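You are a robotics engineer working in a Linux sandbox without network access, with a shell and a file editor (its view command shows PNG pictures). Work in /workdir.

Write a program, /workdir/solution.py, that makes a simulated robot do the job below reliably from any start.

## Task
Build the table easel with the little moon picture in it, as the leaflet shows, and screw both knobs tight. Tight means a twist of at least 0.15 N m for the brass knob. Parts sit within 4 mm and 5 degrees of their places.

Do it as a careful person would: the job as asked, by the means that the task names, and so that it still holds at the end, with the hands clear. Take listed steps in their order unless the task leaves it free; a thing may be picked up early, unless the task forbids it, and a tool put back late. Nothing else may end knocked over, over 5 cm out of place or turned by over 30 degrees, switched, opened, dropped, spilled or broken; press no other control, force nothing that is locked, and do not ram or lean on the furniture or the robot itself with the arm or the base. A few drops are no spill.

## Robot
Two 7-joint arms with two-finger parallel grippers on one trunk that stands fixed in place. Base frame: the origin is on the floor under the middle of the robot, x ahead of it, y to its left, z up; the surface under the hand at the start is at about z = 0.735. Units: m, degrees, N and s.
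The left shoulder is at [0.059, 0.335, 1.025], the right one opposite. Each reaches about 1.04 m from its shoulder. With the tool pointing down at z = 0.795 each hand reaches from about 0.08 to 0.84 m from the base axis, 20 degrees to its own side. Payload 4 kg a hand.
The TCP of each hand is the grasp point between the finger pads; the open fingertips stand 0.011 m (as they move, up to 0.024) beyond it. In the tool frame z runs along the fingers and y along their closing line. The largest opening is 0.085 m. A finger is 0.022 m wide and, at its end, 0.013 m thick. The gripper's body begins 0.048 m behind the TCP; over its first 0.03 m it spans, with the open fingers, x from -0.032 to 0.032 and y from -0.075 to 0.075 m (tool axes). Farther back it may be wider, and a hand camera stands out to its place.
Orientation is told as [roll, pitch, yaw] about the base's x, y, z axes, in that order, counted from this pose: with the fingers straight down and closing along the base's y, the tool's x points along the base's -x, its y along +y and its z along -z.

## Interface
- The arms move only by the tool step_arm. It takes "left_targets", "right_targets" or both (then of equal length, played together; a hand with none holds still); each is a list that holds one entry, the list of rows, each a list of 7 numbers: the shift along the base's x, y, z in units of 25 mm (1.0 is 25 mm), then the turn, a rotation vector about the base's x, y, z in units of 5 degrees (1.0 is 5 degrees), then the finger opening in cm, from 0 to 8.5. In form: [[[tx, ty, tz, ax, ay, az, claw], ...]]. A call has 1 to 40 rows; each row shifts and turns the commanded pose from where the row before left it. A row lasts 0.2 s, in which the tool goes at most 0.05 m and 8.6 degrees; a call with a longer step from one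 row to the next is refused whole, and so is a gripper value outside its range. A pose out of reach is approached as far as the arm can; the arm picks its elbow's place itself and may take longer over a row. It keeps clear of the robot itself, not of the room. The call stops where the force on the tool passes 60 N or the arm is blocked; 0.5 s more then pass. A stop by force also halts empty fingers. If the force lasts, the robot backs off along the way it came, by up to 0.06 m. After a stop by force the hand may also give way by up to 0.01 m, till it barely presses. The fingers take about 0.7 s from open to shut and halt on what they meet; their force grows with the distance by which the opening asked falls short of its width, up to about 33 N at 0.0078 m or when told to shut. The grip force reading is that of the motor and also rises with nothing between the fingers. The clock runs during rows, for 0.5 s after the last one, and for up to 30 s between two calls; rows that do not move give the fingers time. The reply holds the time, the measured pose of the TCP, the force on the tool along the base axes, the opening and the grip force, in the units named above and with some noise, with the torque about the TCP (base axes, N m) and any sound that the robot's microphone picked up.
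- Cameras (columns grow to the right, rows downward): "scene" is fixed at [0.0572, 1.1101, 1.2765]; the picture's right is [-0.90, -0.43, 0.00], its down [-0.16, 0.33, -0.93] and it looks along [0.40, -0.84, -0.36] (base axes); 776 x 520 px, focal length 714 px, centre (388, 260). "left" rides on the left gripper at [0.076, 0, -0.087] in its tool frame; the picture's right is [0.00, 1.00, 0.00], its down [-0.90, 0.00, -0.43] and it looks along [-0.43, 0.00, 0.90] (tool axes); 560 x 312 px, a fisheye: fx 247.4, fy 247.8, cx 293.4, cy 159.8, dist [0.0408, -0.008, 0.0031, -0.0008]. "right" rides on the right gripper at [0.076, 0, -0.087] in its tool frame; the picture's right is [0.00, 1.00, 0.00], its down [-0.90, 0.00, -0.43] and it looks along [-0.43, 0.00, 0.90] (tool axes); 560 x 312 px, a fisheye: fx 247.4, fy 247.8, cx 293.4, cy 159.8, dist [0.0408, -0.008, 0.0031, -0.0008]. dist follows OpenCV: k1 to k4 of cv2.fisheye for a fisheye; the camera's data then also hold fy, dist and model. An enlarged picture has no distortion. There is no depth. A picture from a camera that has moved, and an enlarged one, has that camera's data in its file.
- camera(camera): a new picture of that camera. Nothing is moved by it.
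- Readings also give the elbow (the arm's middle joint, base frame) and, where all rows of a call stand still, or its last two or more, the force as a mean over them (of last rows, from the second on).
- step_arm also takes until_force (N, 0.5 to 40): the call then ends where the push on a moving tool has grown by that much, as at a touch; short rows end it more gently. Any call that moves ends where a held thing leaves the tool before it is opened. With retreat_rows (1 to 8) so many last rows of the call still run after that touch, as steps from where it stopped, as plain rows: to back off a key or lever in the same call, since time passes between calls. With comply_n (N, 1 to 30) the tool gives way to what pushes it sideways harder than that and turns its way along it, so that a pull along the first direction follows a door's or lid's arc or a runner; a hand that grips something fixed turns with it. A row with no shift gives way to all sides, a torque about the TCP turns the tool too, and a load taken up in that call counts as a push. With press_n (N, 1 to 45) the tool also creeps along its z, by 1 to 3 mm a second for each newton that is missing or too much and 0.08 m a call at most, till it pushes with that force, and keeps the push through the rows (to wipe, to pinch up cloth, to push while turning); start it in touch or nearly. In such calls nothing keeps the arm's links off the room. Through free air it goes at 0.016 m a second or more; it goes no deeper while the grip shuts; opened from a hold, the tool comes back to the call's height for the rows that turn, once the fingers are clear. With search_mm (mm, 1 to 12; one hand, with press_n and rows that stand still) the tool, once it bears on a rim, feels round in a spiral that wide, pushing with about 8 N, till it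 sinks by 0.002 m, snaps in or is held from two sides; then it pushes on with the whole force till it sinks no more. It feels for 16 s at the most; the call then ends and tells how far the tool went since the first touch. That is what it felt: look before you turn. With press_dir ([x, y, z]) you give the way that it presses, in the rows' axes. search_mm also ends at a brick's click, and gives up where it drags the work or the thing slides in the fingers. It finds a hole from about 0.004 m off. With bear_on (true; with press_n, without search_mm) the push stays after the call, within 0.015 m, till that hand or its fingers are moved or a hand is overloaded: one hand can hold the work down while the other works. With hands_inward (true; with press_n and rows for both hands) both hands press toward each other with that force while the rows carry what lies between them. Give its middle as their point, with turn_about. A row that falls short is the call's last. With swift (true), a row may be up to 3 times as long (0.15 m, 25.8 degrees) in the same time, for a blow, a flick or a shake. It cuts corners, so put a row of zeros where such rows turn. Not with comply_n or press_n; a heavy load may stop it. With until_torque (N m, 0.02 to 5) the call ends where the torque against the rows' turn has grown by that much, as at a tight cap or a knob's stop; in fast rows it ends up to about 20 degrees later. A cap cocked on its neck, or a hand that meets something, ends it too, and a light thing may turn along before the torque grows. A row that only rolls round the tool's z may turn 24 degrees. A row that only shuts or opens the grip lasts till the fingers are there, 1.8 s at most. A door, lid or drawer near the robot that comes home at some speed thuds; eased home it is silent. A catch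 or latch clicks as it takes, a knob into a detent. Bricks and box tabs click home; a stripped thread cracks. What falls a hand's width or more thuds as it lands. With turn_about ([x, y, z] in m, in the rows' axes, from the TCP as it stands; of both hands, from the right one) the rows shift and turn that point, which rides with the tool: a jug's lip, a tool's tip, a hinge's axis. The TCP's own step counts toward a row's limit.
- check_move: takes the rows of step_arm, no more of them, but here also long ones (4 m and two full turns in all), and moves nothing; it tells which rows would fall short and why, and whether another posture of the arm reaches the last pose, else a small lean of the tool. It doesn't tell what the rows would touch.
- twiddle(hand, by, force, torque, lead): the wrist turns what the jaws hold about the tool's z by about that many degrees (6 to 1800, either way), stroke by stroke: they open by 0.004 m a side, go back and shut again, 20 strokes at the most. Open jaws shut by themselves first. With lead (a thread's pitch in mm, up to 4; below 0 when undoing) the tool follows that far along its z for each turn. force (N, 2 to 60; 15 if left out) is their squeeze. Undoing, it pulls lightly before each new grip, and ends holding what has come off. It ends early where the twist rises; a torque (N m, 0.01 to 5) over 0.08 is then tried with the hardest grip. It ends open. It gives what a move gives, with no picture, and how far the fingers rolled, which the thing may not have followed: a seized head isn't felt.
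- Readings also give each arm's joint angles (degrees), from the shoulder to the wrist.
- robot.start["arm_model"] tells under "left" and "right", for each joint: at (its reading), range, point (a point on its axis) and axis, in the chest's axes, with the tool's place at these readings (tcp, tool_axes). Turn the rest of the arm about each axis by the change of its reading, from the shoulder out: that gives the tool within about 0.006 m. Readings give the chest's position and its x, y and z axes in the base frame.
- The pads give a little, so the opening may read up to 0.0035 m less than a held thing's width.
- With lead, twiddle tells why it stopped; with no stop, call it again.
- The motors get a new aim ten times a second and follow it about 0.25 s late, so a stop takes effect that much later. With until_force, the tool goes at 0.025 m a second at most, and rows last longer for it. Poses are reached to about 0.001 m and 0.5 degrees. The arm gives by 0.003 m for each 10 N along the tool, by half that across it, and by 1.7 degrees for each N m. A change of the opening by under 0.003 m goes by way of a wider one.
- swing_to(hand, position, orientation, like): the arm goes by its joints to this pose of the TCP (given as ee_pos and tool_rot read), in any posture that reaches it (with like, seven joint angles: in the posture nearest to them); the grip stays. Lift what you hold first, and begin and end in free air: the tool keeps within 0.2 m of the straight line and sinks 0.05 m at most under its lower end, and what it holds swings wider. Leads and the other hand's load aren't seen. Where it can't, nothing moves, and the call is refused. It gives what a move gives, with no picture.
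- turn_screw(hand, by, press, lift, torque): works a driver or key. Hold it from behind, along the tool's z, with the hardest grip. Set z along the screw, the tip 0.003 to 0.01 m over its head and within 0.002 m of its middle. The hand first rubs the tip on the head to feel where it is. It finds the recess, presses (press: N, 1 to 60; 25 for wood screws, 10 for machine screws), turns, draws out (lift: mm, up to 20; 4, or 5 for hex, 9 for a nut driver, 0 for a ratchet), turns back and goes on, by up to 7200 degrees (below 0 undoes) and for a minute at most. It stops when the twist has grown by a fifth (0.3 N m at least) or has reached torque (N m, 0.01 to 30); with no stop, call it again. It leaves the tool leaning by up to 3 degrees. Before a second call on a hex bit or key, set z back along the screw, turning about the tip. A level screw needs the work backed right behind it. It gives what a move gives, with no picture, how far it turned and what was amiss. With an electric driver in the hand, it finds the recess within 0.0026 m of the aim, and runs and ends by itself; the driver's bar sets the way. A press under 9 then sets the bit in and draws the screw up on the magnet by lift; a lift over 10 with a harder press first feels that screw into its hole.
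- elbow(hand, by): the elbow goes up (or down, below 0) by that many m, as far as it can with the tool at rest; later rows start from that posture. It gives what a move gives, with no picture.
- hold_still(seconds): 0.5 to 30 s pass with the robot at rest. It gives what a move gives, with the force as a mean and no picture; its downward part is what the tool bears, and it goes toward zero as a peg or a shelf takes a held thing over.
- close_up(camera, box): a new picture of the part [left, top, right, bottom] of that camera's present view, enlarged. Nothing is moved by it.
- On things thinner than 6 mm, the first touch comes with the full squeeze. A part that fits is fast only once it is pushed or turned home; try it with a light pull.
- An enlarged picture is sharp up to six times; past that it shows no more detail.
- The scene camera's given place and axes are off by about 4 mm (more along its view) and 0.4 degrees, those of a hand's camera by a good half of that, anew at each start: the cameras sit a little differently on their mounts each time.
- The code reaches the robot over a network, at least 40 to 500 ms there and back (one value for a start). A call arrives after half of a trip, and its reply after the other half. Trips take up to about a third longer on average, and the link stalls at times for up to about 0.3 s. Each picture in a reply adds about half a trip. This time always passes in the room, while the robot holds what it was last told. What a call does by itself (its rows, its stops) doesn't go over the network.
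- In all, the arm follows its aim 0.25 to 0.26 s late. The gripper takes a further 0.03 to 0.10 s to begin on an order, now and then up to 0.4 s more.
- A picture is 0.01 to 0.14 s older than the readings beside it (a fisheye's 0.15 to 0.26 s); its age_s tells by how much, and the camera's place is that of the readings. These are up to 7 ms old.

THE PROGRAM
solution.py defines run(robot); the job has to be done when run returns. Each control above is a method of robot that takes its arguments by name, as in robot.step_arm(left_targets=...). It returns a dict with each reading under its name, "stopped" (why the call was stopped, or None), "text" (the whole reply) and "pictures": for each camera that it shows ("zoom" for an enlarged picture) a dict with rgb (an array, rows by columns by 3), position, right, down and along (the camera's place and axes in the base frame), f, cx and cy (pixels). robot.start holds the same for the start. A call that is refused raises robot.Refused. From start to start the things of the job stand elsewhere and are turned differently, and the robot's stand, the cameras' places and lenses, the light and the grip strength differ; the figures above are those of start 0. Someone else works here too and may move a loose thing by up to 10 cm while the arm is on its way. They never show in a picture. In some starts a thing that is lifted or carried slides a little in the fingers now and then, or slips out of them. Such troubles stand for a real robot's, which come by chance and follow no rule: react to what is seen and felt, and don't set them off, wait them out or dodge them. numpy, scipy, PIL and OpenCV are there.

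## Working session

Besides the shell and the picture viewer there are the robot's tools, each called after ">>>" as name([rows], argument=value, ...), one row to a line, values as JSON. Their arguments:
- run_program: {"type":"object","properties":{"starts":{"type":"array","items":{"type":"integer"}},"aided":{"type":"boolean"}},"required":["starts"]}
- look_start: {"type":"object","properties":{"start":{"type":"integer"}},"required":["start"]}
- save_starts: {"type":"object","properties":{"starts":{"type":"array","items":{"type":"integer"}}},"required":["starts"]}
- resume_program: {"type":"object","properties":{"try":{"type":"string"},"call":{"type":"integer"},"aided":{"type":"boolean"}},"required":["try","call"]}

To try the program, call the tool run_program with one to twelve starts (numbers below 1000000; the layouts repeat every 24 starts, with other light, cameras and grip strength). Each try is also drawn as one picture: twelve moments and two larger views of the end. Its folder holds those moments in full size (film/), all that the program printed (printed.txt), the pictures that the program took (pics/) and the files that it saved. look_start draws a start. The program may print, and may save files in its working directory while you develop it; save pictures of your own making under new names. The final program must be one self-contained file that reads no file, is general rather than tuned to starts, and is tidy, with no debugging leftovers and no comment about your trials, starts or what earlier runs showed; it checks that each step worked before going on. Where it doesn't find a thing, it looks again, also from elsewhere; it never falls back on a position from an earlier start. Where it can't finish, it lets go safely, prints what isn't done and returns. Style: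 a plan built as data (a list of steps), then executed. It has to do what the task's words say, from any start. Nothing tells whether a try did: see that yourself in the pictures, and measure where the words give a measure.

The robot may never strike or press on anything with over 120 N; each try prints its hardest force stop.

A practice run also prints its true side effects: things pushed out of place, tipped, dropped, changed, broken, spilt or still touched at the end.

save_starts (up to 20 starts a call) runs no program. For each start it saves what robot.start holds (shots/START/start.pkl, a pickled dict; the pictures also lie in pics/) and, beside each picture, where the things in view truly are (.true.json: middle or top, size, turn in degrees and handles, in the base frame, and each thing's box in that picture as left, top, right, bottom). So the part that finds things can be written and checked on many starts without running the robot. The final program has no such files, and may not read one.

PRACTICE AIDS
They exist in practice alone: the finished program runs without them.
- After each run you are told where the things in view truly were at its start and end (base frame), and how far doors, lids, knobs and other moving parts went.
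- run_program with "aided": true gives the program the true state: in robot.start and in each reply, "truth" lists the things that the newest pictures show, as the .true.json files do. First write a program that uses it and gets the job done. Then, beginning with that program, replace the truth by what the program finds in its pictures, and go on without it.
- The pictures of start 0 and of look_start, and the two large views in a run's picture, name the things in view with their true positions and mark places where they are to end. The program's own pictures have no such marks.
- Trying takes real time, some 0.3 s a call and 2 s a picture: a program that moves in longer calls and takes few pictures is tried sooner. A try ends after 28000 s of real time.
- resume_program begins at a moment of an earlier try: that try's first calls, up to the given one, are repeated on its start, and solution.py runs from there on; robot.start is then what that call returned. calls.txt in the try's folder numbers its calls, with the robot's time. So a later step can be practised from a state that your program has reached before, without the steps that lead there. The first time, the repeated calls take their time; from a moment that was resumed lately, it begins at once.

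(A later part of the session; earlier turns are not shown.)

```bash
cd /workdir; for r in 025_start28 026_start25; do echo "### $r"; grep -B6 "slipped" runs/$r/trace.txt | grep -v close_up | cut -c1-300; done; python3 - <<'E'
import sys; sys.path.insert(0,'dev')
from rl import *
for r,name,n0 in (('026_start41','easel ledge',150),('026_start43','easel ledge',260),('026_start32','brass knob',275),('025_start28','easel ledge',170),('026_start29','easel mast',55)):
    print(r); last=None
    for n,t in records(r,'truth'):
        if n<n0: continue
        T=[x for x in (t if isinstance(t,list) else sum(t.values(),[])) if x.get('name')==name]
        s=str(sorted({str({k:v for k,v in x.items() if k not in('box','name','camera')}) for x in T}))
        if T and s!=last: print(' ',n,s[:420]); last=s
E
```

```text
### 025_start28
94 t182.8 step_arm   L n1 p[617.3, 39.0, 820.9] r[0.1, 11.8, 7.5] F[-0.1, -0.2, 0.1] T[0.01, -0.02, 0.03] w31.9   <mount/pick_up/pick_up/set_claw/drive>
95 t184.1 step_arm   L n3 p[611.1, 40.1, 797.1] r[0.1, 11.8, 7.5] F[0.9, -0.5, 1.3] T[-0.03, -0.01, 0.0] w31.9   <mount/pick_up/pick_up/settle/drive>
96 t186.3 step_arm {'until_force': 6}  L n8 p[604.1, 38.0, 763.0] r[0.1, 11.8, 7.5] F[-0.3, 0.0, -0.1] T[-0.01, -0.02, -0.01] w31.9   <mount/pick_up/pick_up/feel/drive>
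97 t187.6 step_arm   L n1 p[604.4, 38.2, 763.5] r[0.0, 12.3, 7.5] F[0.0, 0.4, 0.8] T[-0.01, 0.01, -0.01] w14.0   <mount/pick_up/pick_up/set_claw/drive>
98 t189.0 step_arm   L n4 p[603.4, 37.8, 803.7] r[0.0, 12.2, 7.4] F[0.4, -0.1, -0.9] T[-0.03, 0.0, -0.01] w14.0   <action/mount/pick_up/pick_up/drive>
99 t191.2 step_arm   L n22 p[596.1, 43.6, 984.6] r[-0.4, 11.8, 7.4] F[0.3, -0.8, -1.1] T[0.02, 0.0, -0.03] w0.0 STOP[row 7 (left hand): the held thing left the tool]  <mount/carry_out/go/travel/drive>
!! TROUBLE the mast slipped out of the fingers mount/carry_out/go/travel/drive/order
--
   refit knob True (642.9 190.3 735.0 | -0.0 0.0 1.1) moved (0.0 -0.5 -0.0 | -0.0 0.0 0.0) [0.85]
307 t631.1 step_arm   L n1 p[641.0, 189.9, 820.9] r[0.2, 0.1, -179.0] F[-0.4, 0.5, 1.1] T[-0.01, 0.04, -0.03] w43.8   <mount/pick_up/pick_up/set_claw/drive>
308 t632.4 step_arm   L n3 p[642.5, 190.8, 794.8] r[0.2, 0.1, -179.0] F[0.5, -0.6, -0.6] T[0.0, 0.01, -0.02] w43.8   <mount/pick_up/pick_up/settle/drive>
309 t634.5 step_arm {'until_force': 6}  L n7 p[643.7, 191.0, 760.1] r[0.2, 0.1, -179.0] F[0.1, 0.3, 0.6] T[-0.01, -0.02, 0.01] w43.8   <mount/pick_up/pick_up/feel/drive>
310 t635.5 step_arm   L n1 p[643.6, 191.1, 760.0] r[0.2, 0.1, -179.0] F[-0.1, -0.1, 0.5] T[0.03, 0.0, -0.01] w25.9   <mount/pick_up/pick_up/set_claw/drive>
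311 t637.0 step_arm   L n4 p[644.3, 190.6, 800.8] r[0.2, 0.2, -179.0] F[0.7, 0.7, -0.4] T[0.02, -0.04, 0.01] w0.0   <action/mount/pick_up/pick_up/drive>
!! TROUBLE the knob slipped out of the fingers mount/pick_up/pick_up/drive/order
### 026_start25
102 t247.8 step_arm   L n3 p[490.9, 149.1, 797.0] r[0.1, 12.2, -2.3] F[0.3, 0.4, -0.8] T[-0.02, -0.01, -0.01] w32.1   <mount/pick_up/pick_up/settle/drive>
103 t248.9 step_arm   L n2 p[491.3, 150.6, 796.3] r[0.1, 12.2, -2.3] F[0.5, 1.0, -1.3] T[0.01, -0.02, 0.01] w32.1   <mount/pick_up/pick_up/settle/drive>
104 t250.9 step_arm {'until_force': 6}  L n7 p[484.2, 150.5, 762.5] r[0.1, 12.2, -2.3] F[0.4, 0.3, -0.4] T[0.02, 0.01, -0.02] w32.1   <mount/pick_up/pick_up/feel/drive>
105 t252.2 step_arm   L n1 p[484.1, 150.8, 762.3] r[-0.4, 11.9, -2.4] F[0.7, 0.1, 0.2] T[0.01, 0.02, 0.02] w13.9   <mount/pick_up/pick_up/set_claw/drive>
106 t253.7 step_arm   L n4 p[485.0, 150.3, 803.3] r[0.0, 12.0, -2.3] F[-0.3, 0.5, -0.2] T[0.01, -0.02, -0.02] w13.9   <action/mount/pick_up/pick_up/drive>
107 t257.0 step_arm   L n33 p[463.6, 115.6, 841.9] r[9.2, 25.8, 77.2] F[-0.4, -0.9, 0.6] T[0.03, -0.01, 0.0] w0.0 STOP[row 12 (left hand): the held thing left the tool]  <mount/carry_out/go/travel/drive>
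!! TROUBLE the mast slipped out of the fingers mount/carry_out/go/travel/drive/order
026_start41
  153 ["{'centre': [0.458, -0.055, 0.949], 'size': [0.17, 0.043, 0.018], 'yaw': -164.0, 'tilt': 11, 'foot_top_z': [0.936, 0.963]}"]
  160 ["{'centre': [0.459, -0.048, 0.91], 'size': [0.17, 0.043, 0.018], 'yaw': -161.0, 'tilt': 11, 'foot_top_z': [0.887, 0.932]}"]
026_start43
  268 ["{'centre': [0.627, -0.248, 0.756], 'size': [0.17, 0.043, 0.018], 'yaw': -2.0, 'tilt': 90, 'foot_top_z': [0.735, 0.778]}"]
026_start32
  275 ["{'centre': [0.463, 0.31, 0.744], 'size': [0.026, 0.026, 0.018], 'yaw': 77.0, 'tilt': 0, 'foot_top_z': [0.735, 0.753]}", "{'centre': [0.672, 0.106, 0.744], 'size': [0.026, 0.026, 0.018], 'yaw': -19.0, 'tilt': 0, 'foot_top_z': [0.735, 0.753]}"]
  284 ["{'centre': [0.517, 0.245, 0.748], 'size': [0.026, 0.026, 0.018], 'yaw': 117.0, 'tilt': 90, 'foot_top_z': [0.73, 0.766]}", "{'centre': [0.672, 0.106, 0.744], 'size': [0.026, 0.026, 0.018], 'yaw': -19.0, 'tilt': 0, 'foot_top_z': [0.735, 0.753]}"]
025_start28
  183 ["{'centre': [0.582, -0.06, 0.964], 'size': [0.17, 0.043, 0.018], 'yaw': -1.0, 'tilt': 11, 'foot_top_z': [0.95, 0.979]}"]
  187 ["{'centre': [0.582, -0.064, 0.947], 'size': [0.17, 0.043, 0.018], 'yaw': -1.0, 'tilt': 10, 'foot_top_z': [0.934, 0.96]}"]
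  200 ["{'centre': [0.582, -0.09, 0.795], 'size': [0.17, 0.043, 0.018], 'yaw': -1.0, 'tilt': 10, 'foot_top_z': [0.782, 0.807]}"]
026_start29
  56 ["{'centre': [0.641, 0.301, 0.742], 'size': [0.014, 0.014, 0.18], 'yaw': -96.0, 'tilt': 90, 'foot_top_z': [0.735, 0.749]}", "{'centre': [0.662, 0.245, 0.742], 'size': [0.014, 0.014, 0.18], 'yaw': -85.0, 'tilt': 90, 'foot_top_z': [0.735, 0.749]}"]
  88 ["{'centre': [0.61, 0.058, 0.914], 'size': [0.014, 0.014, 0.18], 'yaw': -176.0, 'tilt': 22, 'foot_top_z': [0.827, 1.001]}", "{'centre': [0.662, 0.245, 0.742], 'size': [0.014, 0.014, 0.18], 'yaw': -85.0, 'tilt': 90, 'foot_top_z': [0.735, 0.749]}"]
  95 ["{'centre': [0.609, 0.058, 0.914], 'size': [0.014, 0.014, 0.18], 'yaw': -176.0, 'tilt': 21, 'foot_top_z': [0.827, 1.001]}", "{'centre': [0.662, 0.245, 0.742], 'size': [0.014, 0.014, 0.18], 'yaw': -85.0, 'tilt': 90, 'foot_top_z': [0.735, 0.749]}"]
  105 ["{'centre': [0.64, 0.298, 0.754], 'size': [0.014, 0.014, 0.18], 'yaw': -96.0, 'tilt': 83, 'foot_top_z': [0.735, 0.772]}", "{'centre': [0.674, 0.297, 0.742], 'size': [0.014, 0.014, 0.18], 'yaw': -118.0, 'tilt': 90, 'foot_top_z': [0.735, 0.749]}"]
```

```bash
cd /workdir; grep -h "twiddle" runs/*/trace.txt | cut -c1-620 | head -12; python3 dev/tw.py 026_start25 026_start39 026_start30 026_start36| cut -c1-900
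```

```text
238 t499.5 twiddle {'hand': 'left', 'by': 1800, 'force': 20, 'torque': 0.2, 'lead': 1.0}  L n0 p[526.1, -52.7, 943.8] r[-37.3, -8.0, 80.1] F[-0.1, -0.3, -0.7] T[0.01, 0.02, 0.0] w85.2  ['fingers rolled: 150.0', 'strokes: 4'] <action/mount/insert/screw_on>
239 t511.6 twiddle {'hand': 'left', 'by': 1800, 'force': 20, 'torque': 0.2, 'lead': 1.0}  L n0 p[527.8, -53.7, 944.8] r[-34.6, -14.7, 70.5] F[0.9, -1.1, 1.9] T[-0.05, 0.27, 0.2] w42.2 STOP[the twist at the wrist rose to the torque asked for] ['fingers rolled: 11.0', 'strokes: 2'] <action/mount/insert/screw_on>
240 t530.5 twiddle {'hand': 'left', 'by': 1800, 'force': 20, 'torque': 0.2, 'lead': 1.0}  L n0 p[543.0, -66.0, 955.1] r[-16.1, -28.2, 47.0] F[1.8, -1.5, -0.1] T[0.07, 0.03, 0.23] w63.5 STOP[the twist at the wrist rose to the torque asked for] ['fingers rolled: 2.0', 'strokes: 2'] <action/mount/insert/screw_on>
237 t490.1 twiddle {'hand': 'left', 'by': 720, 'force': 20, 'torque': 0.2, 'lead': 1.0}  L n0 p[534.4, -52.3, 946.2] r[-0.4, -10.5, -1.4] F[0.6, -0.2, -0.5] T[0.0, -0.03, -0.02] w39.0  ['fingers rolled: 720.0', 'strokes: 5'] <action/mount/insert/screw_on>
239 t548.1 twiddle {'hand': 'left', 'by': 720, 'force': 20, 'torque': 0.2, 'lead': 1.0}  L n0 p[536.2, -51.6, 945.7] r[-0.9, -10.7, -2.1] F[0.0, 0.4, -0.2] T[0.0, 0.04, -0.03] w39.4  ['fingers rolled: 720.0', 'strokes: 5'] <action/mount/insert/screw_on>
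241 t608.1 twiddle {'hand': 'left', 'by': 720, 'force': 20, 'torque': 0.2, 'lead': 1.0}  L n0 p[535.1, -49.5, 944.3] r[-0.8, -10.8, -2.3] F[-0.6, -0.7, 0.0] T[0.05, -0.03, 0.01] w38.2  ['fingers rolled: 720.0', 'strokes: 5'] <action/mount/insert/screw_on>
243 t630.1 twiddle {'hand': 'left', 'by': 720, 'force': 20, 'torque': 0.2, 'lead': 1.0}  L n0 p[534.2, -49.9, 945.0] r[-5.6, 9.1, 140.5] F[-0.3, 0.1, 0.5] T[-0.02, 0.01, 0.02] w38.2 STOP[the twist at the wrist rose to the torque asked for] ['fingers rolled: 28.0', 'strokes: 2'] <action/mount/insert/screw_on>
236 t505.1 twiddle {'hand': 'left', 'by': 1080, 'force': 20, 'torque': 0.08, 'lead': 1.0}  L n0 p[534.1, -54.2, 947.6] r[7.6, -6.7, -51.0] F[0.2, 0.6, -0.2] T[-0.03, -0.01, -0.05] w39.9  ['fingers rolled: 950.0', 'strokes: 6'] <action/mount/insert/screw_on>
237 t577.1 twiddle {'hand': 'left', 'by': 1080, 'force': 20, 'torque': 0.08, 'lead': 1.0}  L n0 p[535.9, -51.9, 945.8] r[6.3, -7.7, -40.7] F[-0.3, 0.3, 0.4] T[0.01, 0.0, 0.02] w39.5  ['fingers rolled: 890.0', 'strokes: 6'] <action/mount/insert/screw_on>
238 t618.2 twiddle {'hand': 'left', 'by': 1080, 'force': 20, 'torque': 0.08, 'lead': 1.0}  L n0 p[535.3, -51.5, 944.5] r[-5.6, -8.1, 37.1] F[-0.9, 0.4, 0.7] T[0.01, 0.0, -0.03] w38.4 STOP[the twist at the wrist rose to the torque asked for] ['fingers rolled: 330.0', 'strokes: 4'] <action/mount/insert/screw_on>
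026_start25

== 9 screw the first knob tight call 310 cpu106 [266] [259] [261] [261] [260] [260] [260] [62S-0.06]
   367 press z45.8: 0.19/25.3/45 0.20/25.3/45 0.23/25.3/45 0.20/25.6/44 0.17/26.1/43 0.12/26.1/43 0.13/26.1/42 0.01/25.7/41
   379 press z42.3: 0.16/25.2/41
   384 press z43.5: 0.21/25.6/43 0.19/26.2/42 0.14/26.2/42
   391 press z42.7: 0.02/25.6/42 [8S-0.10]
   402 press z43.9: 0.23/25.1/43 0.23/25.7/43 0.19/26.1/42 0.17/26.1/41
   410 press z42.1: 0.13/26.0/41
   415 press z41.1:
   419 press z41.1: [17S-0.03]
   428 press z44.8: 0.14/25.3/44 0.22/25.7/43 0.30/25.7/43 0.25/26.1/43
!! TROUBLE the knob does not sit in its place screw_tight/confirm
== 9 screw the first knob tight call 441 cpu112
!! TROUBLE the knob is not in sight screw_tight/review/search_table
== 9 screw the first knob tight call 459 cpu121
!! TROUBLE the knob is not in sight screw_tight/review/search_table
== 9 screw the first knob tight call 479 cpu132
!! TROUBLE the knob is not in sight screw_tight/review/search_table
== 9 screw the first knob tight call 502 cpu142
!! TROUBLE the knob is not in sight screw_tight/review/search_table
026_start39

== 9 screw the first knob tight call 312 cpu90 [267] [256] [256] [257] [257] [257] [255] [88S-0.00]
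   370 press z45.6: 0.18/26.2/46 0.18/26.2/46 0.24/26.2/46 0.30/26.2/46 0.29/26.2/45
== 11 screw the second knob tight call 436 cpu101 [273] [255] [256] [256] [256] [255] [256] [84S-0.08]
   491 press z45.2: 0.23/25.8/45 0.23/25.8/45 0.32/25.8/45 0.39/25.8/45
026_start30

== 9 screw the first knob tight call 366 cpu99 [281] [275] [275] [275] [275] [275] [258S-0.12]
   417 press z45.9: 0.20/25.4/46 0.19/25.4/46 0.21/25.4/45 0.18/26.0/44 0.14/26.0/44 0.08/26.0/42
   428 press z40.9:
   432 press z41.2:
   436 press z41.1: [10S-0.07]
   445 press z43.7: 0.26/25.6/43 0.23/26.0/42
   451 press z42.1:
   455 press z42.3:
   459 press z42.2: [4S-0.07]
   468 press z41.8:
   472 press z41.7:
   476 press z41.8:
   480 press z41.5: [7S-0.09]
   488 press z43.2: 0.19/25.3/42
   493 press z42.3: 0.28/25.6/42
   498 press z41.6:
   502 press z41.1: [10S0.02]
   511 press z43.0: 0.12/25.7/42 0.17/25.2/43 0.25/25.2/43
   518 press z42.9: 0.30/25.7/43 0.11/24.6/43 0.22/23.9/43 0.00/0.0/43 -0.00/0.0/43 0.03/0.0/44 0.08/0.0/44 0.04/0.0/44 0.04/0.0/43 0.10/0.0/44 0.07/0.0/43 0.04/0.0/43 0.05/0.0/43
!! TROUBLE the knob is not between the fingers screw_tight/run_down/regrip
== 9 screw the first knob tight call 538 cpu101
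!! TROUBLE the easel is no longer where it was screw_tight
== 9 screw the first knob tight call 544 cpu102 [3S-0.16]
   569 press z47.3: -0.01/25.6/46 0.14/25.4/45 0.26/25.6/44 0.23/25.6/43 0.19/25.7/43 0.09/25.7/42
   579 press z41.9:
   583 press z41.6:
   587 press z41.7: [7S-0.08]
   596 press z42.6: 0.25/25.5/42
   601 press z41.3:
   605 press z41.3:
   609 press z42.6: 0.16/26.0/41 [14S-0.06]
   619 press z43.0: 0.28/25.1/42
   624 press z41.7:
   628 press z41.2:
   632 press z41.3: [5S-0.05]
   641 press z42.0: 0.11/25.5/41
   646 press z41.6:
   650 press z41.3:
   654 press z41.2: [7S-0.07]
   662 press z42.7: 0.30/25.6/42 0.37/25.6/41
!! TROUBLE the knob does not sit in its place screw_tight/confirm
== 9 screw the first knob tight call 673 cpu110
!! TROUBLE the knob is not in sight screw_tight/review/search_table
== 9 screw the first knob tight call 691 cpu119
!! TROUBLE the knob is not in sight screw_tight/review/search_table
026_start36

== 9 screw the first knob tight call 357 cpu96 [274] [257] [256] [256] [256] [256] [256] [96S-0.02]
   414 press z46.3: 0.16/25.4/46 0.20/25.4/46 0.20/25.7/45 0.22/25.7/44 0.14/25.8/44 0.13/25.8/43 0.11/25.8/42
   425 press z43.1: 0.11/25.1/42
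   430 press z40.9:
   434 press z41.8: [14S-0.05]
   443 press z44.6: 0.24/25.2/44 0.21/25.2/43 0.16/25.9/42
   450 press z42.5: 0.08/26.0/41
   455 press z40.6:
   459 press z40.5: [14S-0.05]
   468 press z44.2: 0.20/25.6/43 0.19/26.1/43 0.13/26.1/42
   475 press z42.0:
   479 press z42.1:
   483 press z42.5: 0.14/26.1/42 [11S-0.07]
   493 press z44.6: 0.11/26.3/44 0.06/26.0/42 0.22/25.3/43 0.32/25.6/42 0.35/26.0/42
!! TROUBLE the knob does not sit in its place screw_tight/confirm
== 9 screw the first knob tight call 507 cpu102
!! TROUBLE the knob is not in sight screw_tight/review/search_table
== 9 screw the first knob tight call 524 cpu112
!! TROUBLE the knob is not in sight screw_tight/review/search_table
== 9 screw the first knob tight call 542 cpu122
!! TROUBLE the knob is not in sight screw_tight/review/search_table
== 9 screw the first knob tight call 560 cpu132
!! TROUBLE the knob is not in sight screw_tight/review/search_table
```

```bash
cd /workdir; dev/tr.sh 026_start29 72 106 200 | grep -vE "^      "; cd dev; python3 show.py 026_start29 87 88 90 92
```

```text
   MOVE mast left grip (-20.7 -0.0 101.4 | -180.0 -78.0 -0.0) from (551.4 309.8 742.0 | 176.5 90.0 170.6) to (636.9 70.0 750.1 | 10.0 0.0 -90.0) mount
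73 t165.2 L n6 p[610.8 301.2 906.4] r[0.1 1.3 179.8] F[-0.1 -0.3 0.4] T[0.01 -0.01 0.01] w85.3   <aim/tr>
   refit mast True (549.7 309.6 742.0 | 176.9 90.0 171.0) moved (-0.0 -0.4 -1.7 | -0.1 0.0 -0.0) [0.84]
75 t166.8 L n4 p[661.8 298.3 821.8] r[-0.1 -11.8 174.2] F[0.2 0.7 0.3] T[0.0 0.0 0.0] w85.3   <go/tr>
   refit mast True (550.6 310.3 742.0 | 36.7 90.0 30.9) moved (0.0 0.8 0.9 | -0.0 -0.0 -0.0) [0.66]
77 t168.6 L n1 p[661.9 298.5 822.3] r[-0.1 -11.7 174.2] F[-0.3 0.2 -0.3] T[0.02 0.05 -0.04] w31.8   <pick_up/set_claw>
78 t169.7 L n3 p[658.8 299.1 797.6] r[-0.1 -11.8 174.2] F[-0.4 -0.4 -0.9] T[-0.01 -0.02 0.01] w31.8   <pick_up/settle>
79 t171.9 {until_force: 6}  L n8 p[653.6 300.0 764.0] r[-0.1 -11.8 174.2] F[-0.6 -0.5 -0.5] T[0.02 -0.02 0.02] w31.8   <pick_up/feel>
80 t172.9 L n1 p[653.6 300.0 764.0] r[-0.1 -11.8 174.2] F[0.0 -0.5 0.6] T[0.04 0.03 -0.03] w14.2   <pick_up/set_claw>
81 t174.3 L n4 p[653.1 298.9 804.3] r[0.1 -12.0 174.1] F[0.6 -0.4 -0.3] T[0.01 0.02 -0.03] w14.2   <pick_up/pick_up>
82 t176.4 L n7 p[637.6 225.9 847.1] r[25.4 11.2 144.0] F[0.2 0.1 0.7] T[0.0 0.0 0.02] w14.4   <go/tr>
83 t178.3 elbow {hand: left by: 0.4}  L n0 p[637.9 225.7 846.4] r[25.4 11.1 144.0] F[0.2 -0.1 -0.1] T[-0.02 0.0 0.03] w14.4   <go/travel>
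84 t180.9 L n10 p[613.2 117.9 911.5] r[4.4 68.5 95.5] F[0.4 -0.6 -0.9] T[-0.03 0.01 -0.03] w14.1   <go/tr>
85 t182.4 elbow {hand: left by: 0.4}  L n0 p[613.3 117.7 911.8] r[4.4 68.5 95.5] F[0.5 0.2 0.0] T[0.0 0.02 0.04] w14.1   <go/travel>
86 t183.6 L n3 p[606.6 93.5 925.3] r[-40.1 74.6 51.1] F[0.9 0.0 0.2] T[0.01 -0.01 0.01] w14.1   <go/tr>
87 t187.0 R n9 p[650.5 -41.6 1038.6] r[-43.0 -14.6 -178.9] F[0.0 0.9 -1.5] T[0.0 0.02 0.0] w85.1   <aim/tr>
   refit base True (633.9 118.9 735.0 | 0.0 -0.0 90.1) moved (-1.1 -3.1 0.0 | -0.0 -0.0 0.1) [0.0 0.81]
   refit mast False (624.2 71.4 824.0 | 9.8 -0.1 -89.8) moved (0.0 0.0 0.0 | 0.0 0.0 0.0) [0.36 0.15]
90 t195.5 R n32 p[439.0 64.6 1017.6] r[-14.7 -52.4 36.1] F[0.1 -0.2 0.6] T[0.05 -0.01 0.0] w85.1   <aim/tr>
   refit base True (632.2 120.3 735.0 | 0.0 -0.0 90.0) moved (1.4 1.7 -0.0 | -0.0 -0.0 -0.1) [0.0 0.9]
   refit mast False (624.2 71.2 824.0 | 9.8 -0.1 -89.8) moved (0.0 0.0 0.0 | 0.0 0.0 0.0) [0.35 0.15]
92 t204.6 R n36 p[651.2 -41.8 1038.4] r[-43.3 -14.3 -178.8] F[0.3 0.4 0.5] T[0.0 -0.03 0.01] w85.1   <aim/tr>
   refit base True (632.7 119.0 735.0 | 0.0 -0.0 90.2) moved (-1.3 -0.6 0.0 | -0.0 -0.0 0.2) [0.0 0.81]
   refit mast False (624.2 71.2 824.0 | 9.8 -0.1 -89.8) moved (0.0 0.0 0.0 | 0.0 0.0 0.0) [0.35 0.16]
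!! TROUBLE the mast is not plain to see mount/carry_out/line_up/measure
== 3 put in the first mast call 93 cpu55
94 t207.7 R n9 p[545.1 -332.5 1067.6] r[-9.0 19.7 177.3] F[0.0 -0.7 0.0] T[0.0 -0.01 -0.01] w85.1   <park/tr>
96 t212.2 L n18 p[656.2 295.6 784.3] r[0.5 -11.5 173.7] F[-1.7 -4.1 11.4] T[-0.11 0.02 0.0] w14.1   <go/tr>
97 t213.6 elbow {hand: left by: 0.4}  L n0 p[656.6 296.4 784.2] r[0.4 -11.5 173.8] F[-0.7 -3.0 11.0] T[-0.11 -0.02 -0.01] w14.1   <go/travel>
98 t214.6 {until_force: 3}  L n3 p[656.7 297.8 784.3] r[0.2 -11.7 174.0] F[0.9 -0.4 0.2] T[-0.01 -0.02 -0.02] w14.1 STOP[row 2 (left hand): touch]  <set_down/feel>
99 t215.4 L n1 p[656.0 297.5 784.4] r[-0.2 -11.9 174.0] F[0.2 -0.2 1.2] T[0.0 -0.04 -0.04] w14.1   <release/open_and_leave>
100 t216.4 L n1 p[656.0 297.7 784.5] r[-0.1 -11.9 174.0] F[-0.1 -0.2 -1.6] T[0.05 -0.01 0.01] w32.0   <open_and_leave/set_claw>
101 t218.2 L n6 p[667.4 297.4 843.1] r[-0.1 -11.9 174.0] F[0.9 -0.5 0.5] T[-0.01 -0.03 0.03] w32.0   <release/open_and_leave>
102 t220.4 L n8 p[546.5 330.5 1067.1] r[8.7 19.5 -177.5] F[-0.3 -0.4 -0.2] T[-0.03 0.03 -0.02] w32.0   <park/tr>
103 t221.6 L n1 p[546.7 330.5 1067.1] r[8.7 19.5 -177.5] F[-0.3 -0.6 -0.2] T[0.04 -0.01 0.01] w84.8   <park/set_claw>
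   MOVE mast left grip (-20.7 -0.0 101.4 | -180.0 -78.0 -0.0) from (550.6 310.3 742.0 | 36.7 90.0 30.9) to (639.0 69.0 750.1 | 10.0 0.0 -89.8) mount
104 t224.1 L n6 p[612.3 303.3 907.5] r[0.0 1.3 -179.8] F[-0.9 0.5 -0.6] T[-0.02 -0.03 0.04] w84.8   <aim/tr>
   refit mast False (550.6 310.3 742.0 | 36.7 90.0 30.9) moved (0.0 0.0 0.0 | 0.0 0.0 0.0) [0.13]
!! TROUBLE the mast is no longer where it was mount/pick_up/pick_up/check_loose
== 3 put in the first mast call 105 cpu57
106 t226.2 L n6 p[545.6 332.7 1068.7] r[8.8 19.6 -177.8] F[0.0 0.1 -0.2] T[0.01 0.0 0.03] w84.8   <park/tr>Traceback (most recent call last):
  File "/workdir/dev/show.py", line 5, in <module>
    v=mkview(D[n]); parts=v.parts
             ~^^^
KeyError: 87
```

```bash
cd /workdir/dev; python3 show.py 026_start29 88 89 91 95
```

```text
88 right (560, 560, 3) px/mm 1.7  base 0.81 ledg 0.48 mast 0.15 mast 0.65 knob 0.39 knob 0.00
89 left (560, 560, 3) px/mm 2.0  ledg 0.84 top  0.20 mast 0.35
91 right (560, 560, 3) px/mm 1.6  base 0.90 pict 0.37 pict 0.69 mast 0.15 mast 0.69 knob 0.39
95 right (560, 560, 3) px/mm 0.7  base 0.80 ledg 0.77 top  0.72
```

View /tmp/m.png

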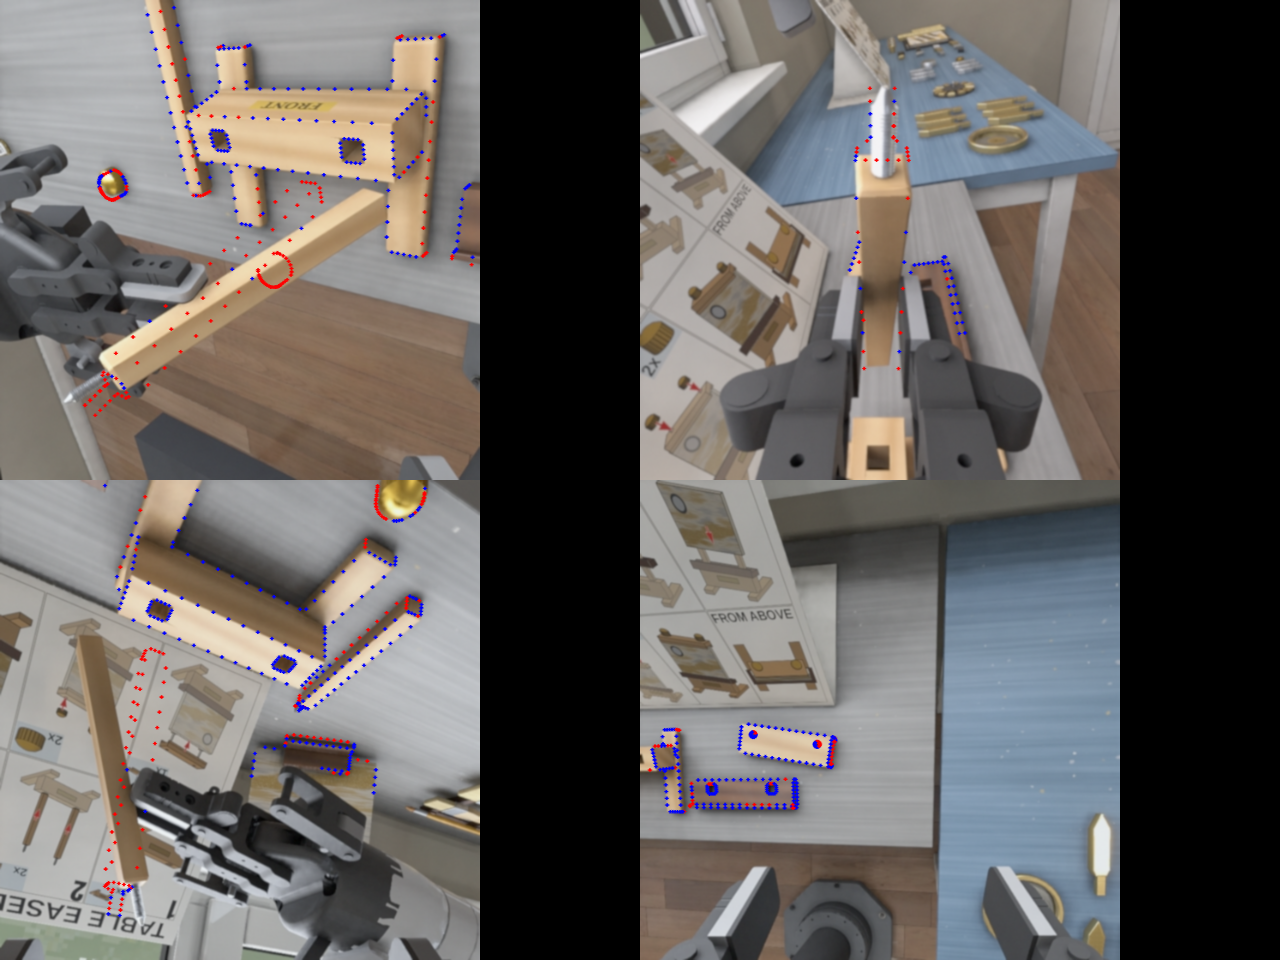

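```bash
cd /workdir; dev/tr.sh 026_start24 208 226 200 | grep -vE "^      "; grep close_up runs/026_start24/trace.txt | awk '$1>208 && $1<230 {print $1}' | tr '\n' ' '; for r in 026_start37 026_start30 026_start36 026_start39; do echo "## $r"; grep -B7 -E "TROUBLE the (ledge|base|top|fing|left|right)" runs/$r/trace.txt | grep -E "refit|TROUBLE|pick_up/feel|set_claw" | cut -c1-230; done
```

```text
   refit base True (550.6 45.6 735.1 | 0.0 -0.1 -17.1) moved (0.7 -0.2 0.0 | 0.0 -0.0 0.2) [0.66 0.7]
   sits ledge True (0.3 -0.2 -0.0 | 0.3 0.2 0.2) [0.58 0.78]
== 6 stand the picture on the ledge call 208 cpu71
209 t431.5 L n17 p[495.2 331.0 1066.7] r[9.2 19.9 -177.6] F[0.5 -0.9 0.3] T[0.02 -0.01 0.0] w12.9   <park/tr>
210 t432.9 L n1 p[495.2 331.0 1066.6] r[9.2 19.8 -177.6] F[1.2 -0.2 0.2] T[0.0 -0.01 -0.02] w85.2   <park/set_claw>
211 t439.4 R n28 p[497.6 -330.0 1067.2] r[-9.1 19.7 177.3] F[-0.3 0.5 0.0] T[0.0 -0.02 -0.01] w85.3   <park/tr>
214 t444.0 elbow {hand: left by: -0.07}  L n0 p[495.0 330.8 1066.6] r[9.1 19.9 -177.6] F[-0.5 -0.5 0.2] T[0.04 0.04 0.03] w85.2   <next_move/lower_elbow>
215 t447.9 elbow {hand: right by: -0.07}  R n0 p[497.4 -329.4 1067.2] r[-9.0 19.8 177.4] F[-0.6 -0.5 -0.5] T[0.04 0.01 -0.02] w85.3   <next_move/lower_elbow>
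   MOVE picture holder left grip (0.0 -28.4 18.5 | -180.0 30.0 -90.0) from (823.8 211.9 735.0 | -0.0 0.0 -93.2) to (725.4 220.0 735.0 | -0.0 0.0 -93.2) SHIFT
216 t455.5 L n24 p[772.5 249.0 949.3] r[-14.2 -25.6 2.0] F[-0.3 -0.5 -0.2] T[-0.02 0.0 0.01] w85.2   <aim/tr>
   refit picture holder False (823.8 211.9 735.0 | -0.0 0.0 -93.2) moved (0.0 0.0 0.0 | 0.0 0.0 0.0) [0.38]
!! TROUBLE the picture holder is no longer where it was mount/carry/pick_up/pick_up/check_loose
== 6 stand the picture on the ledge call 217 cpu74
218 t461.9 L n26 p[497.3 331.1 1066.8] r[9.3 20.0 -177.4] F[-0.1 0.4 0.2] T[0.02 0.0 0.02] w85.2   <park/tr>
219 t466.6 swing_to {hand: left position: [0.498 0.331 1.069] orientation: [8.991 19.821 -177.562] like: [0.0 5.0 5.0 100.0 -10.0 55.0 10.0]}  L n0 p[497.5 330.8 1069.0] r[8.9 19.9 -177.4] F[0.6 -0.4 
220 t471.8 swing_to {hand: right position: [0.498 -0.331 1.069] orientation: [-8.991 19.821 177.562] like: [0.0 5.0 5.0 100.0 -10.0 55.0 10.0]}  R n0 p[497.0 -330.7 1068.3] r[-9.1 19.7 177.4] F[-0.7 0
223 t475.5 L n8 p[592.2 99.1 1047.9] r[0.2 21.3 -180.0] F[-0.2 1.2 0.4] T[0.02 -0.03 0.03] w85.2   <go/tr>
225 t479.3 L n8 p[591.6 348.2 1049.6] r[0.1 21.5 179.9] F[0.1 -0.3 1.0] T[0.0 -0.03 -0.03] w85.2   <go/tr>
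212 213 217 221 222 224 226 228 ## 026_start37
   refit base True (563.4 -99.8 735.0 | 0.0 -0.0 90.1) moved (0.4 -0.3 0.0 | 0.0 -0.0 -0.1) [0.5, 0.85]
   refit ledge False (531.2 -100.0 956.5 | -10.1 -0.2 89.8) moved (0.0 0.0 0.0 | 0.0 0.0 0.0) [0.04, 0.11]
   refit base True (562.7 -99.5 735.0 | -0.0 -0.0 90.1) moved (0.3 0.8 0.0 | -0.0 0.0 -0.0) [0.63, 0.74]
   refit ledge False (531.2 -100.0 956.4 | -10.1 -0.2 89.8) moved (0.0 0.0 0.0 | 0.0 0.0 0.0) [0.04, 0.29]
!! TROUBLE the ledge is not plain to see mount/carry_out/line_up/measure
172 t346.9 step_arm   R n1 p[498.3, -330.0, 1067.3] r[-9.1, 20.0, 177.7] F[-0.4, 0.7, -0.5] T[0.0, 0.02, -0.03] w85.4   <mount/review/park/set_claw/drive>
   refit ledge False (515.1 -295.7 735.0 | 0.0 -0.0 -98.2) moved (0.0 0.0 0.0 | 0.0 0.0 0.0) [0.1]
!! TROUBLE the ledge is no longer where it was mount/pick_up/pick_up/check_loose
## 026_start30
   refit base False (660.5 40.0 734.9 | 0.0 0.0 90.0) moved (0.0 0.0 0.0 | 0.0 0.0 0.0) [0.0, 0.04]
   refit base False (660.5 40.0 734.9 | 0.0 0.0 90.0) moved (0.0 0.0 0.0 | 0.0 0.0 0.0) [0.0, 0.09]
   refit base False (660.5 40.0 734.9 | 0.0 0.0 90.0) moved (0.0 0.0 0.0 | 0.0 0.0 0.0) [0.0, 0.03]
!! TROUBLE the base is not plain to see mount/carry_out/line_up/measure
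## 026_start36
   refit knob True (484.5 -99.2 735.0 | -0.0 -0.0 2.2) moved (0.9 0.7 0.0 | -0.0 -0.0 -0.2) [0.94]
!! TROUBLE the left arm has no clear way mount/pick_up/pick_up/go
   refit knob True (483.6 -99.4 735.0 | 0.0 0.0 2.5) moved (-0.5 0.4 0.0 | 0.0 0.0 0.0) [0.97]
317 t570.4 step_arm   R n1 p[485.9, -122.6, 819.1] r[-0.2, 19.7, -87.5] F[-0.5, -0.2, 0.8] T[0.01, 0.01, -0.01] w43.5   <carry/pick_up/pick_up/set_claw/drive>
319 t573.7 step_arm {'until_force': 6}  R n8 p[483.1, -101.8, 762.5] r[0.0, 20.2, -87.4] F[-0.9, 0.0, -0.6] T[-0.03, 0.0, 0.02] w43.5   <carry/pick_up/pick_up/feel/drive>
320 t574.9 step_arm   R n1 p[483.5, -101.6, 762.8] r[0.0, 20.2, -87.4] F[0.4, -0.5, 0.2] T[-0.01, 0.0, -0.02] w0.2   <carry/pick_up/pick_up/set_claw/drive>
321 t576.0 step_arm   R n1 p[483.5, -101.6, 762.8] r[0.0, 20.2, -87.4] F[1.5, 0.2, 0.4] T[-0.03, 0.0, -0.01] w43.4   <carry/pick_up/pick_up/set_claw/drive>
!! TROUBLE the fingers did not close on the knob mount/carry/pick_up/pick_up
## 026_start39
   refit top bar True (578.1 -329.7 735.0 | 0.0 -0.0 -109.7) moved (-0.1 -0.1 -0.0 | -0.0 0.0 -0.1) [0.94]
   refit top bar False (578.1 -329.7 735.0 | 0.0 -0.0 -109.7) moved (0.0 0.0 0.0 | 0.0 0.0 0.0) [0.0]
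!! TROUBLE the top bar is no longer where it was mount/pick_up/pick_up/check_loose
```

```bash
cd /workdir; python3 - <<'E'
import sys; sys.path.insert(0,'dev')
from rl import *
def tt(r,names,a,b):
    print(r); last=None
    for n,t in records(r,'truth'):
        if not a<=n<=b: continue
        T=[x for x in (t if isinstance(t,list) else sum(t.values(),[])) if x.get('name') in names]
        s=str(sorted({str([x['name'],x['centre'],x['yaw'],x['tilt'],x.get('foot_top_z')]) for x in T}))
        if T and s!=last: print(' ',n,s[:300]); last=s
tt('026_start37',['easel ledge'],140,190); tt('026_start30',['easel base'],50,125); tt('026_start36',['brass knob'],305,330); tt('026_start39',['easel top bar'],230,250)
E
dev/tr.sh 026_start37 150 172 170 | grep -vE "^      "; cd dev; python3 show.py 026_start24 217 221
```

```text
026_start37
  144 ["['easel ledge', [0.508, -0.295, 0.744], -98.0, 0, [0.735, 0.753]]"]
  157 ["['easel ledge', [0.536, -0.014, 0.966], 90.0, 10, [0.953, 0.98]]"]
  160 ["['easel ledge', [0.537, -0.014, 0.967], 90.0, 10, [0.954, 0.979]]"]
  162 ["['easel ledge', [0.537, -0.014, 0.966], 90.0, 11, [0.953, 0.979]]"]
  174 ["['easel ledge', [0.495, -0.38, 0.744], -98.0, 0, [0.735, 0.753]]"]
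026_start30
  52 ["['easel base', [0.667, 0.03, 0.761], -91.0, 0, [0.735, 0.787]]"]
  72 ["['easel base', [0.645, 0.041, 0.761], 90.0, 0, [0.735, 0.787]]"]
  77 ["['easel base', [0.703, 0.041, 0.761], 90.0, 0, [0.735, 0.787]]"]
026_start36
  306 ["['brass knob', [0.484, -0.1, 0.744], -116.0, 0, [0.735, 0.753]]", "['brass knob', [0.736, 0.101, 0.744], -21.0, 0, [0.735, 0.753]]"]
  325 ["['brass knob', [0.511, -0.155, 0.744], -118.0, 0, [0.735, 0.753]]", "['brass knob', [0.736, 0.101, 0.744], -21.0, 0, [0.735, 0.753]]"]
026_start39
  233 ["['easel top bar', [0.571, -0.327, 0.744], -110.0, 0, [0.735, 0.753]]"]
  243 ["['easel top bar', [0.53, -0.356, 0.744], -115.0, 0, [0.735, 0.753]]"]
150 t287.4 R n1 p[488.9 -293.6 832.6] r[0.2 0.1 -98.6] F[-0.7 0.4 -0.7] T[-0.01 -0.01 -0.03] w23.2   <pick_up/set_claw>
151 t288.6 R n3 p[489.2 -292.3 806.3] r[0.1 0.1 -98.1] F[0.5 -0.2 -0.5] T[0.01 -0.01 -0.01] w23.2   <pick_up/settle>
152 t290.6 {until_force: 6}  R n7 p[488.6 -291.3 770.7] r[0.2 0.1 -98.1] F[0.1 -0.9 1.0] T[-0.01 -0.04 -0.03] w23.2   <pick_up/feel>
153 t291.9 R n1 p[488.3 -291.5 771.4] r[0.2 0.1 -98.1] F[-1.8 0.4 2.2] T[0.0 0.02 0.01] w5.2   <pick_up/set_claw>
154 t293.5 R n4 p[488.5 -290.6 809.8] r[0.0 -0.1 -98.1] F[0.0 -0.6 -0.1] T[0.01 0.02 -0.02] w4.7   <pick_up/pick_up>
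155 t300.4 R n31 p[550.9 -101.2 997.5] r[-9.9 0.1 90.3] F[0.5 1.1 -0.2] T[-0.06 -0.04 0.02] w4.7   <go/tr>
156 t303.6 L n9 p[601.9 92.3 981.4] r[57.1 -21.0 174.4] F[-0.6 -0.5 -0.2] T[0.0 0.02 -0.01] w85.4   <aim/tr>
   refit base True (563.1 -100.3 735.0 | 0.0 0.0 90.2) moved (-0.7 -0.4 -0.0 | -0.0 0.0 0.2) [0.52 0.73]
   refit ledge False (531.2 -100.5 956.8 | -9.9 0.1 90.3) moved (0.0 0.0 0.0 | 0.0 0.0 0.0) [0.05 0.09]
159 t314.9 L n40 p[370.0 -48.0 1006.5] r[14.9 -52.3 -36.3] F[0.5 -0.3 0.1] T[-0.02 0.0 0.0] w85.4   <aim/tr>
   refit base True (563.4 -99.8 735.0 | 0.0 -0.0 90.1) moved (0.4 -0.3 0.0 | 0.0 -0.0 -0.1) [0.5 0.85]
   refit ledge False (531.2 -100.0 956.5 | -10.1 -0.2 89.8) moved (0.0 0.0 0.0 | 0.0 0.0 0.0) [0.04 0.11]
161 t325.6 L n40 p[605.0 93.7 980.9] r[57.1 -21.2 174.5] F[-0.2 -0.3 -0.2] T[-0.06 0.0 -0.02] w85.4   <aim/tr>
   refit base True (562.7 -99.5 735.0 | -0.0 -0.0 90.1) moved (0.3 0.8 0.0 | -0.0 0.0 -0.0) [0.63 0.74]
   refit ledge False (531.2 -100.0 956.4 | -10.1 -0.2 89.8) moved (0.0 0.0 0.0 | 0.0 0.0 0.0) [0.04 0.29]
!! TROUBLE the ledge is not plain to see mount/carry_out/line_up/measure
== 5 slide the ledge down the masts call 162 cpu67
163 t328.6 L n9 p[499.4 329.4 1068.1] r[9.2 19.9 -177.6] F[-0.1 1.1 -0.2] T[-0.02 0.04 -0.02] w85.4   <park/tr>
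165 t335.6 R n30 p[489.7 -291.1 784.3] r[-0.1 0.0 -98.3] F[0.4 -0.5 -1.3] T[0.05 0.01 0.0] w4.7   <go/tr>
166 t336.6 {until_force: 3}  R n2 p[489.4 -291.0 777.3] r[-0.2 0.0 -98.3] F[0.9 0.2 -0.1] T[0.08 0.0 0.02] w4.7   <set_down/feel>
167 t338.8 {until_force: 2}  R n9 p[488.8 -291.2 771.5] r[-0.1 -0.2 -98.3] F[-1.0 0.0 -0.2] T[-0.06 -0.02 0.0] w4.7 STOP[row 8 (right hand): touch]  <set_down/feel>
168 t339.6 R n1 p[488.8 -291.2 771.5] r[-0.1 -0.2 -98.4] F[-1.0 0.0 -0.8] T[-0.01 0.0 0.0] w4.7   <release/open_and_leave>
169 t340.6 R n1 p[488.9 -291.2 771.5] r[-0.1 -0.2 -98.4] F[0.3 -0.5 -0.3] T[-0.02 -0.01 0.02] w22.9   <open_and_leave/set_claw>
170 t342.4 R n6 p[487.5 -291.3 832.8] r[-0.1 -0.1 -98.4] F[0.2 0.2 -0.2] T[0.03 0.0 0.01] w22.9   <release/open_and_leave>
171 t345.5 R n12 p[498.2 -329.8 1068.1] r[-9.1 20.0 177.6] F[0.3 -0.4 1.0] T[0.01 0.0 0.0] w22.9   <park/tr>
172 t346.9 R n1 p[498.3 -330.0 1067.3] r[-9.1 20.0 177.7] F[-0.4 0.7 -0.5] T[0.0 0.02 -0.03] w85.4   <park/set_claw>
   MOVE ledge right grip (0.0 -26.5 36.6 | 180.0 0.0 180.0) from (515.1 -295.7 735.0 | 0.0 -0.0 -98.2) to (561.9 -99.5 784.4 | -10.0 -0.0 90.1) mount
217 left (560, 560, 3) px/mm 5.4  pict 0.69 pict 0.38
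221 left (560, 560, 3) px/mm 0.7  base 0.75 pict 0.76 pict 0.52 ledg 0.76 mast 0.70 mast 0.49 knob 0.74 knob 0.83
```

View /tmp/m.png

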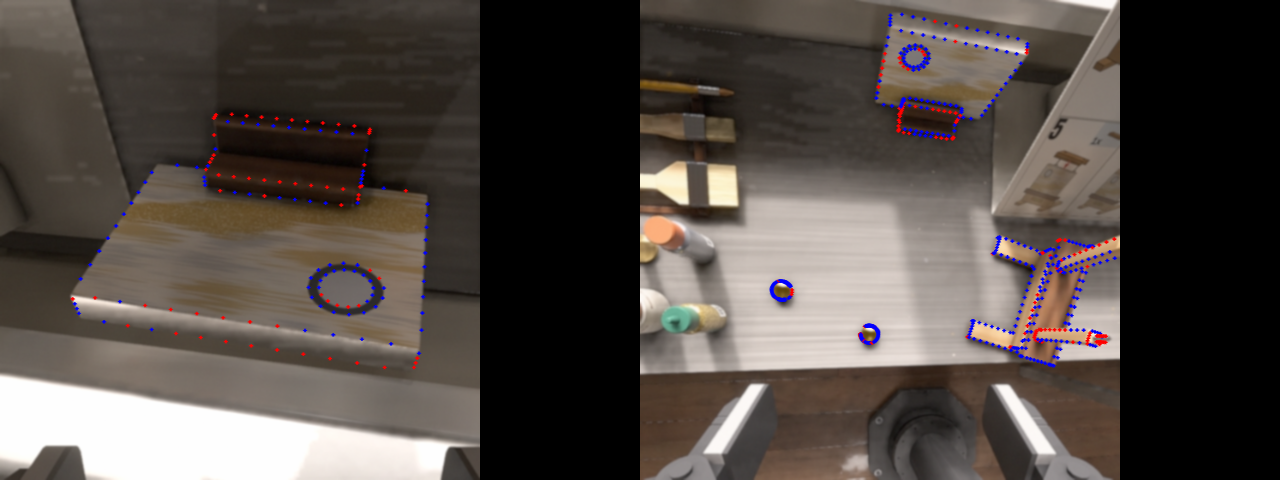

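```bash
cd /workdir/dev; python3 - <<'E'
from rl import *
ims=[]
for r,n0,c in (('026_start32',282,(.517,.245,.748)),('026_start41',156,(.459,-.048,.91)),('026_start43',266,(.627,-.248,.756)),('026_start29',104,(.64,.298,.754))):
    D=views(r); best=[]
    for n in sorted(D):
        if n<n0: continue
        v=mkview(D[n]); u=v.project(np.array(c))
        if (u>40).all() and (u<520).all(): best.append((-v.pixels_per_mm(np.array(c)),n,v,u))
    print(r,[(n,round(-p,1)) for p,n,_,_ in best])
    best.sort(key=lambda b:b[:2])
    for p,n,v,u in (best[0],best[len(best)//2],best[-1]):
        h=int(-p*(30 if '32' in r else 120)); im=cv2.getRectSubPix((255*(v.image/255.)**.75).astype(np.uint8)[...,::-1].copy(),(2*h,2*h),tuple(map(float,u)))
        ims.append(cv2.resize(im,(320,320)))
sheet(ims,3)
E
```

```text
026_start32 [(284, np.float64(0.8)), (287, np.float64(5.7)), (289, np.float64(0.8)), (292, np.float64(5.8)), (294, np.float64(0.8)), (297, np.float64(5.7)), (299, np.float64(0.8)), (302, np.float64(5.7))]
026_start41 [(163, np.float64(1.4)), (169, np.float64(1.5)), (181, np.float64(1.4)), (187, np.float64(1.5)), (200, np.float64(1.4)), (206, np.float64(1.5)), (218, np.float64(1.4)), (226, np.float64(1.5))]
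026_start43 [(269, np.float64(0.8)), (277, np.float64(0.9)), (279, np.float64(0.9))]
026_start29 [(105, np.float64(2.6)), (107, np.float64(0.8)), (110, np.float64(0.9)), (112, np.float64(0.9)), (114, np.float64(0.9)), (120, np.float64(0.9)), (122, np.float64(0.9)), (125, np.float64(0.8)), (128, np.float64(0.9)), (130, np.float64(0.9)), (132, np.float64(0.9)), (138, np.float64(0.9)), (140, np.float64(0.9)), (143, np.float64(0.8)), (146, np.float64(0.9)), (148, np.float64(0.9)), (150, np.float64(0.9)), (156, np.float64(0.9)), (158, np.float64(0.9))]
```

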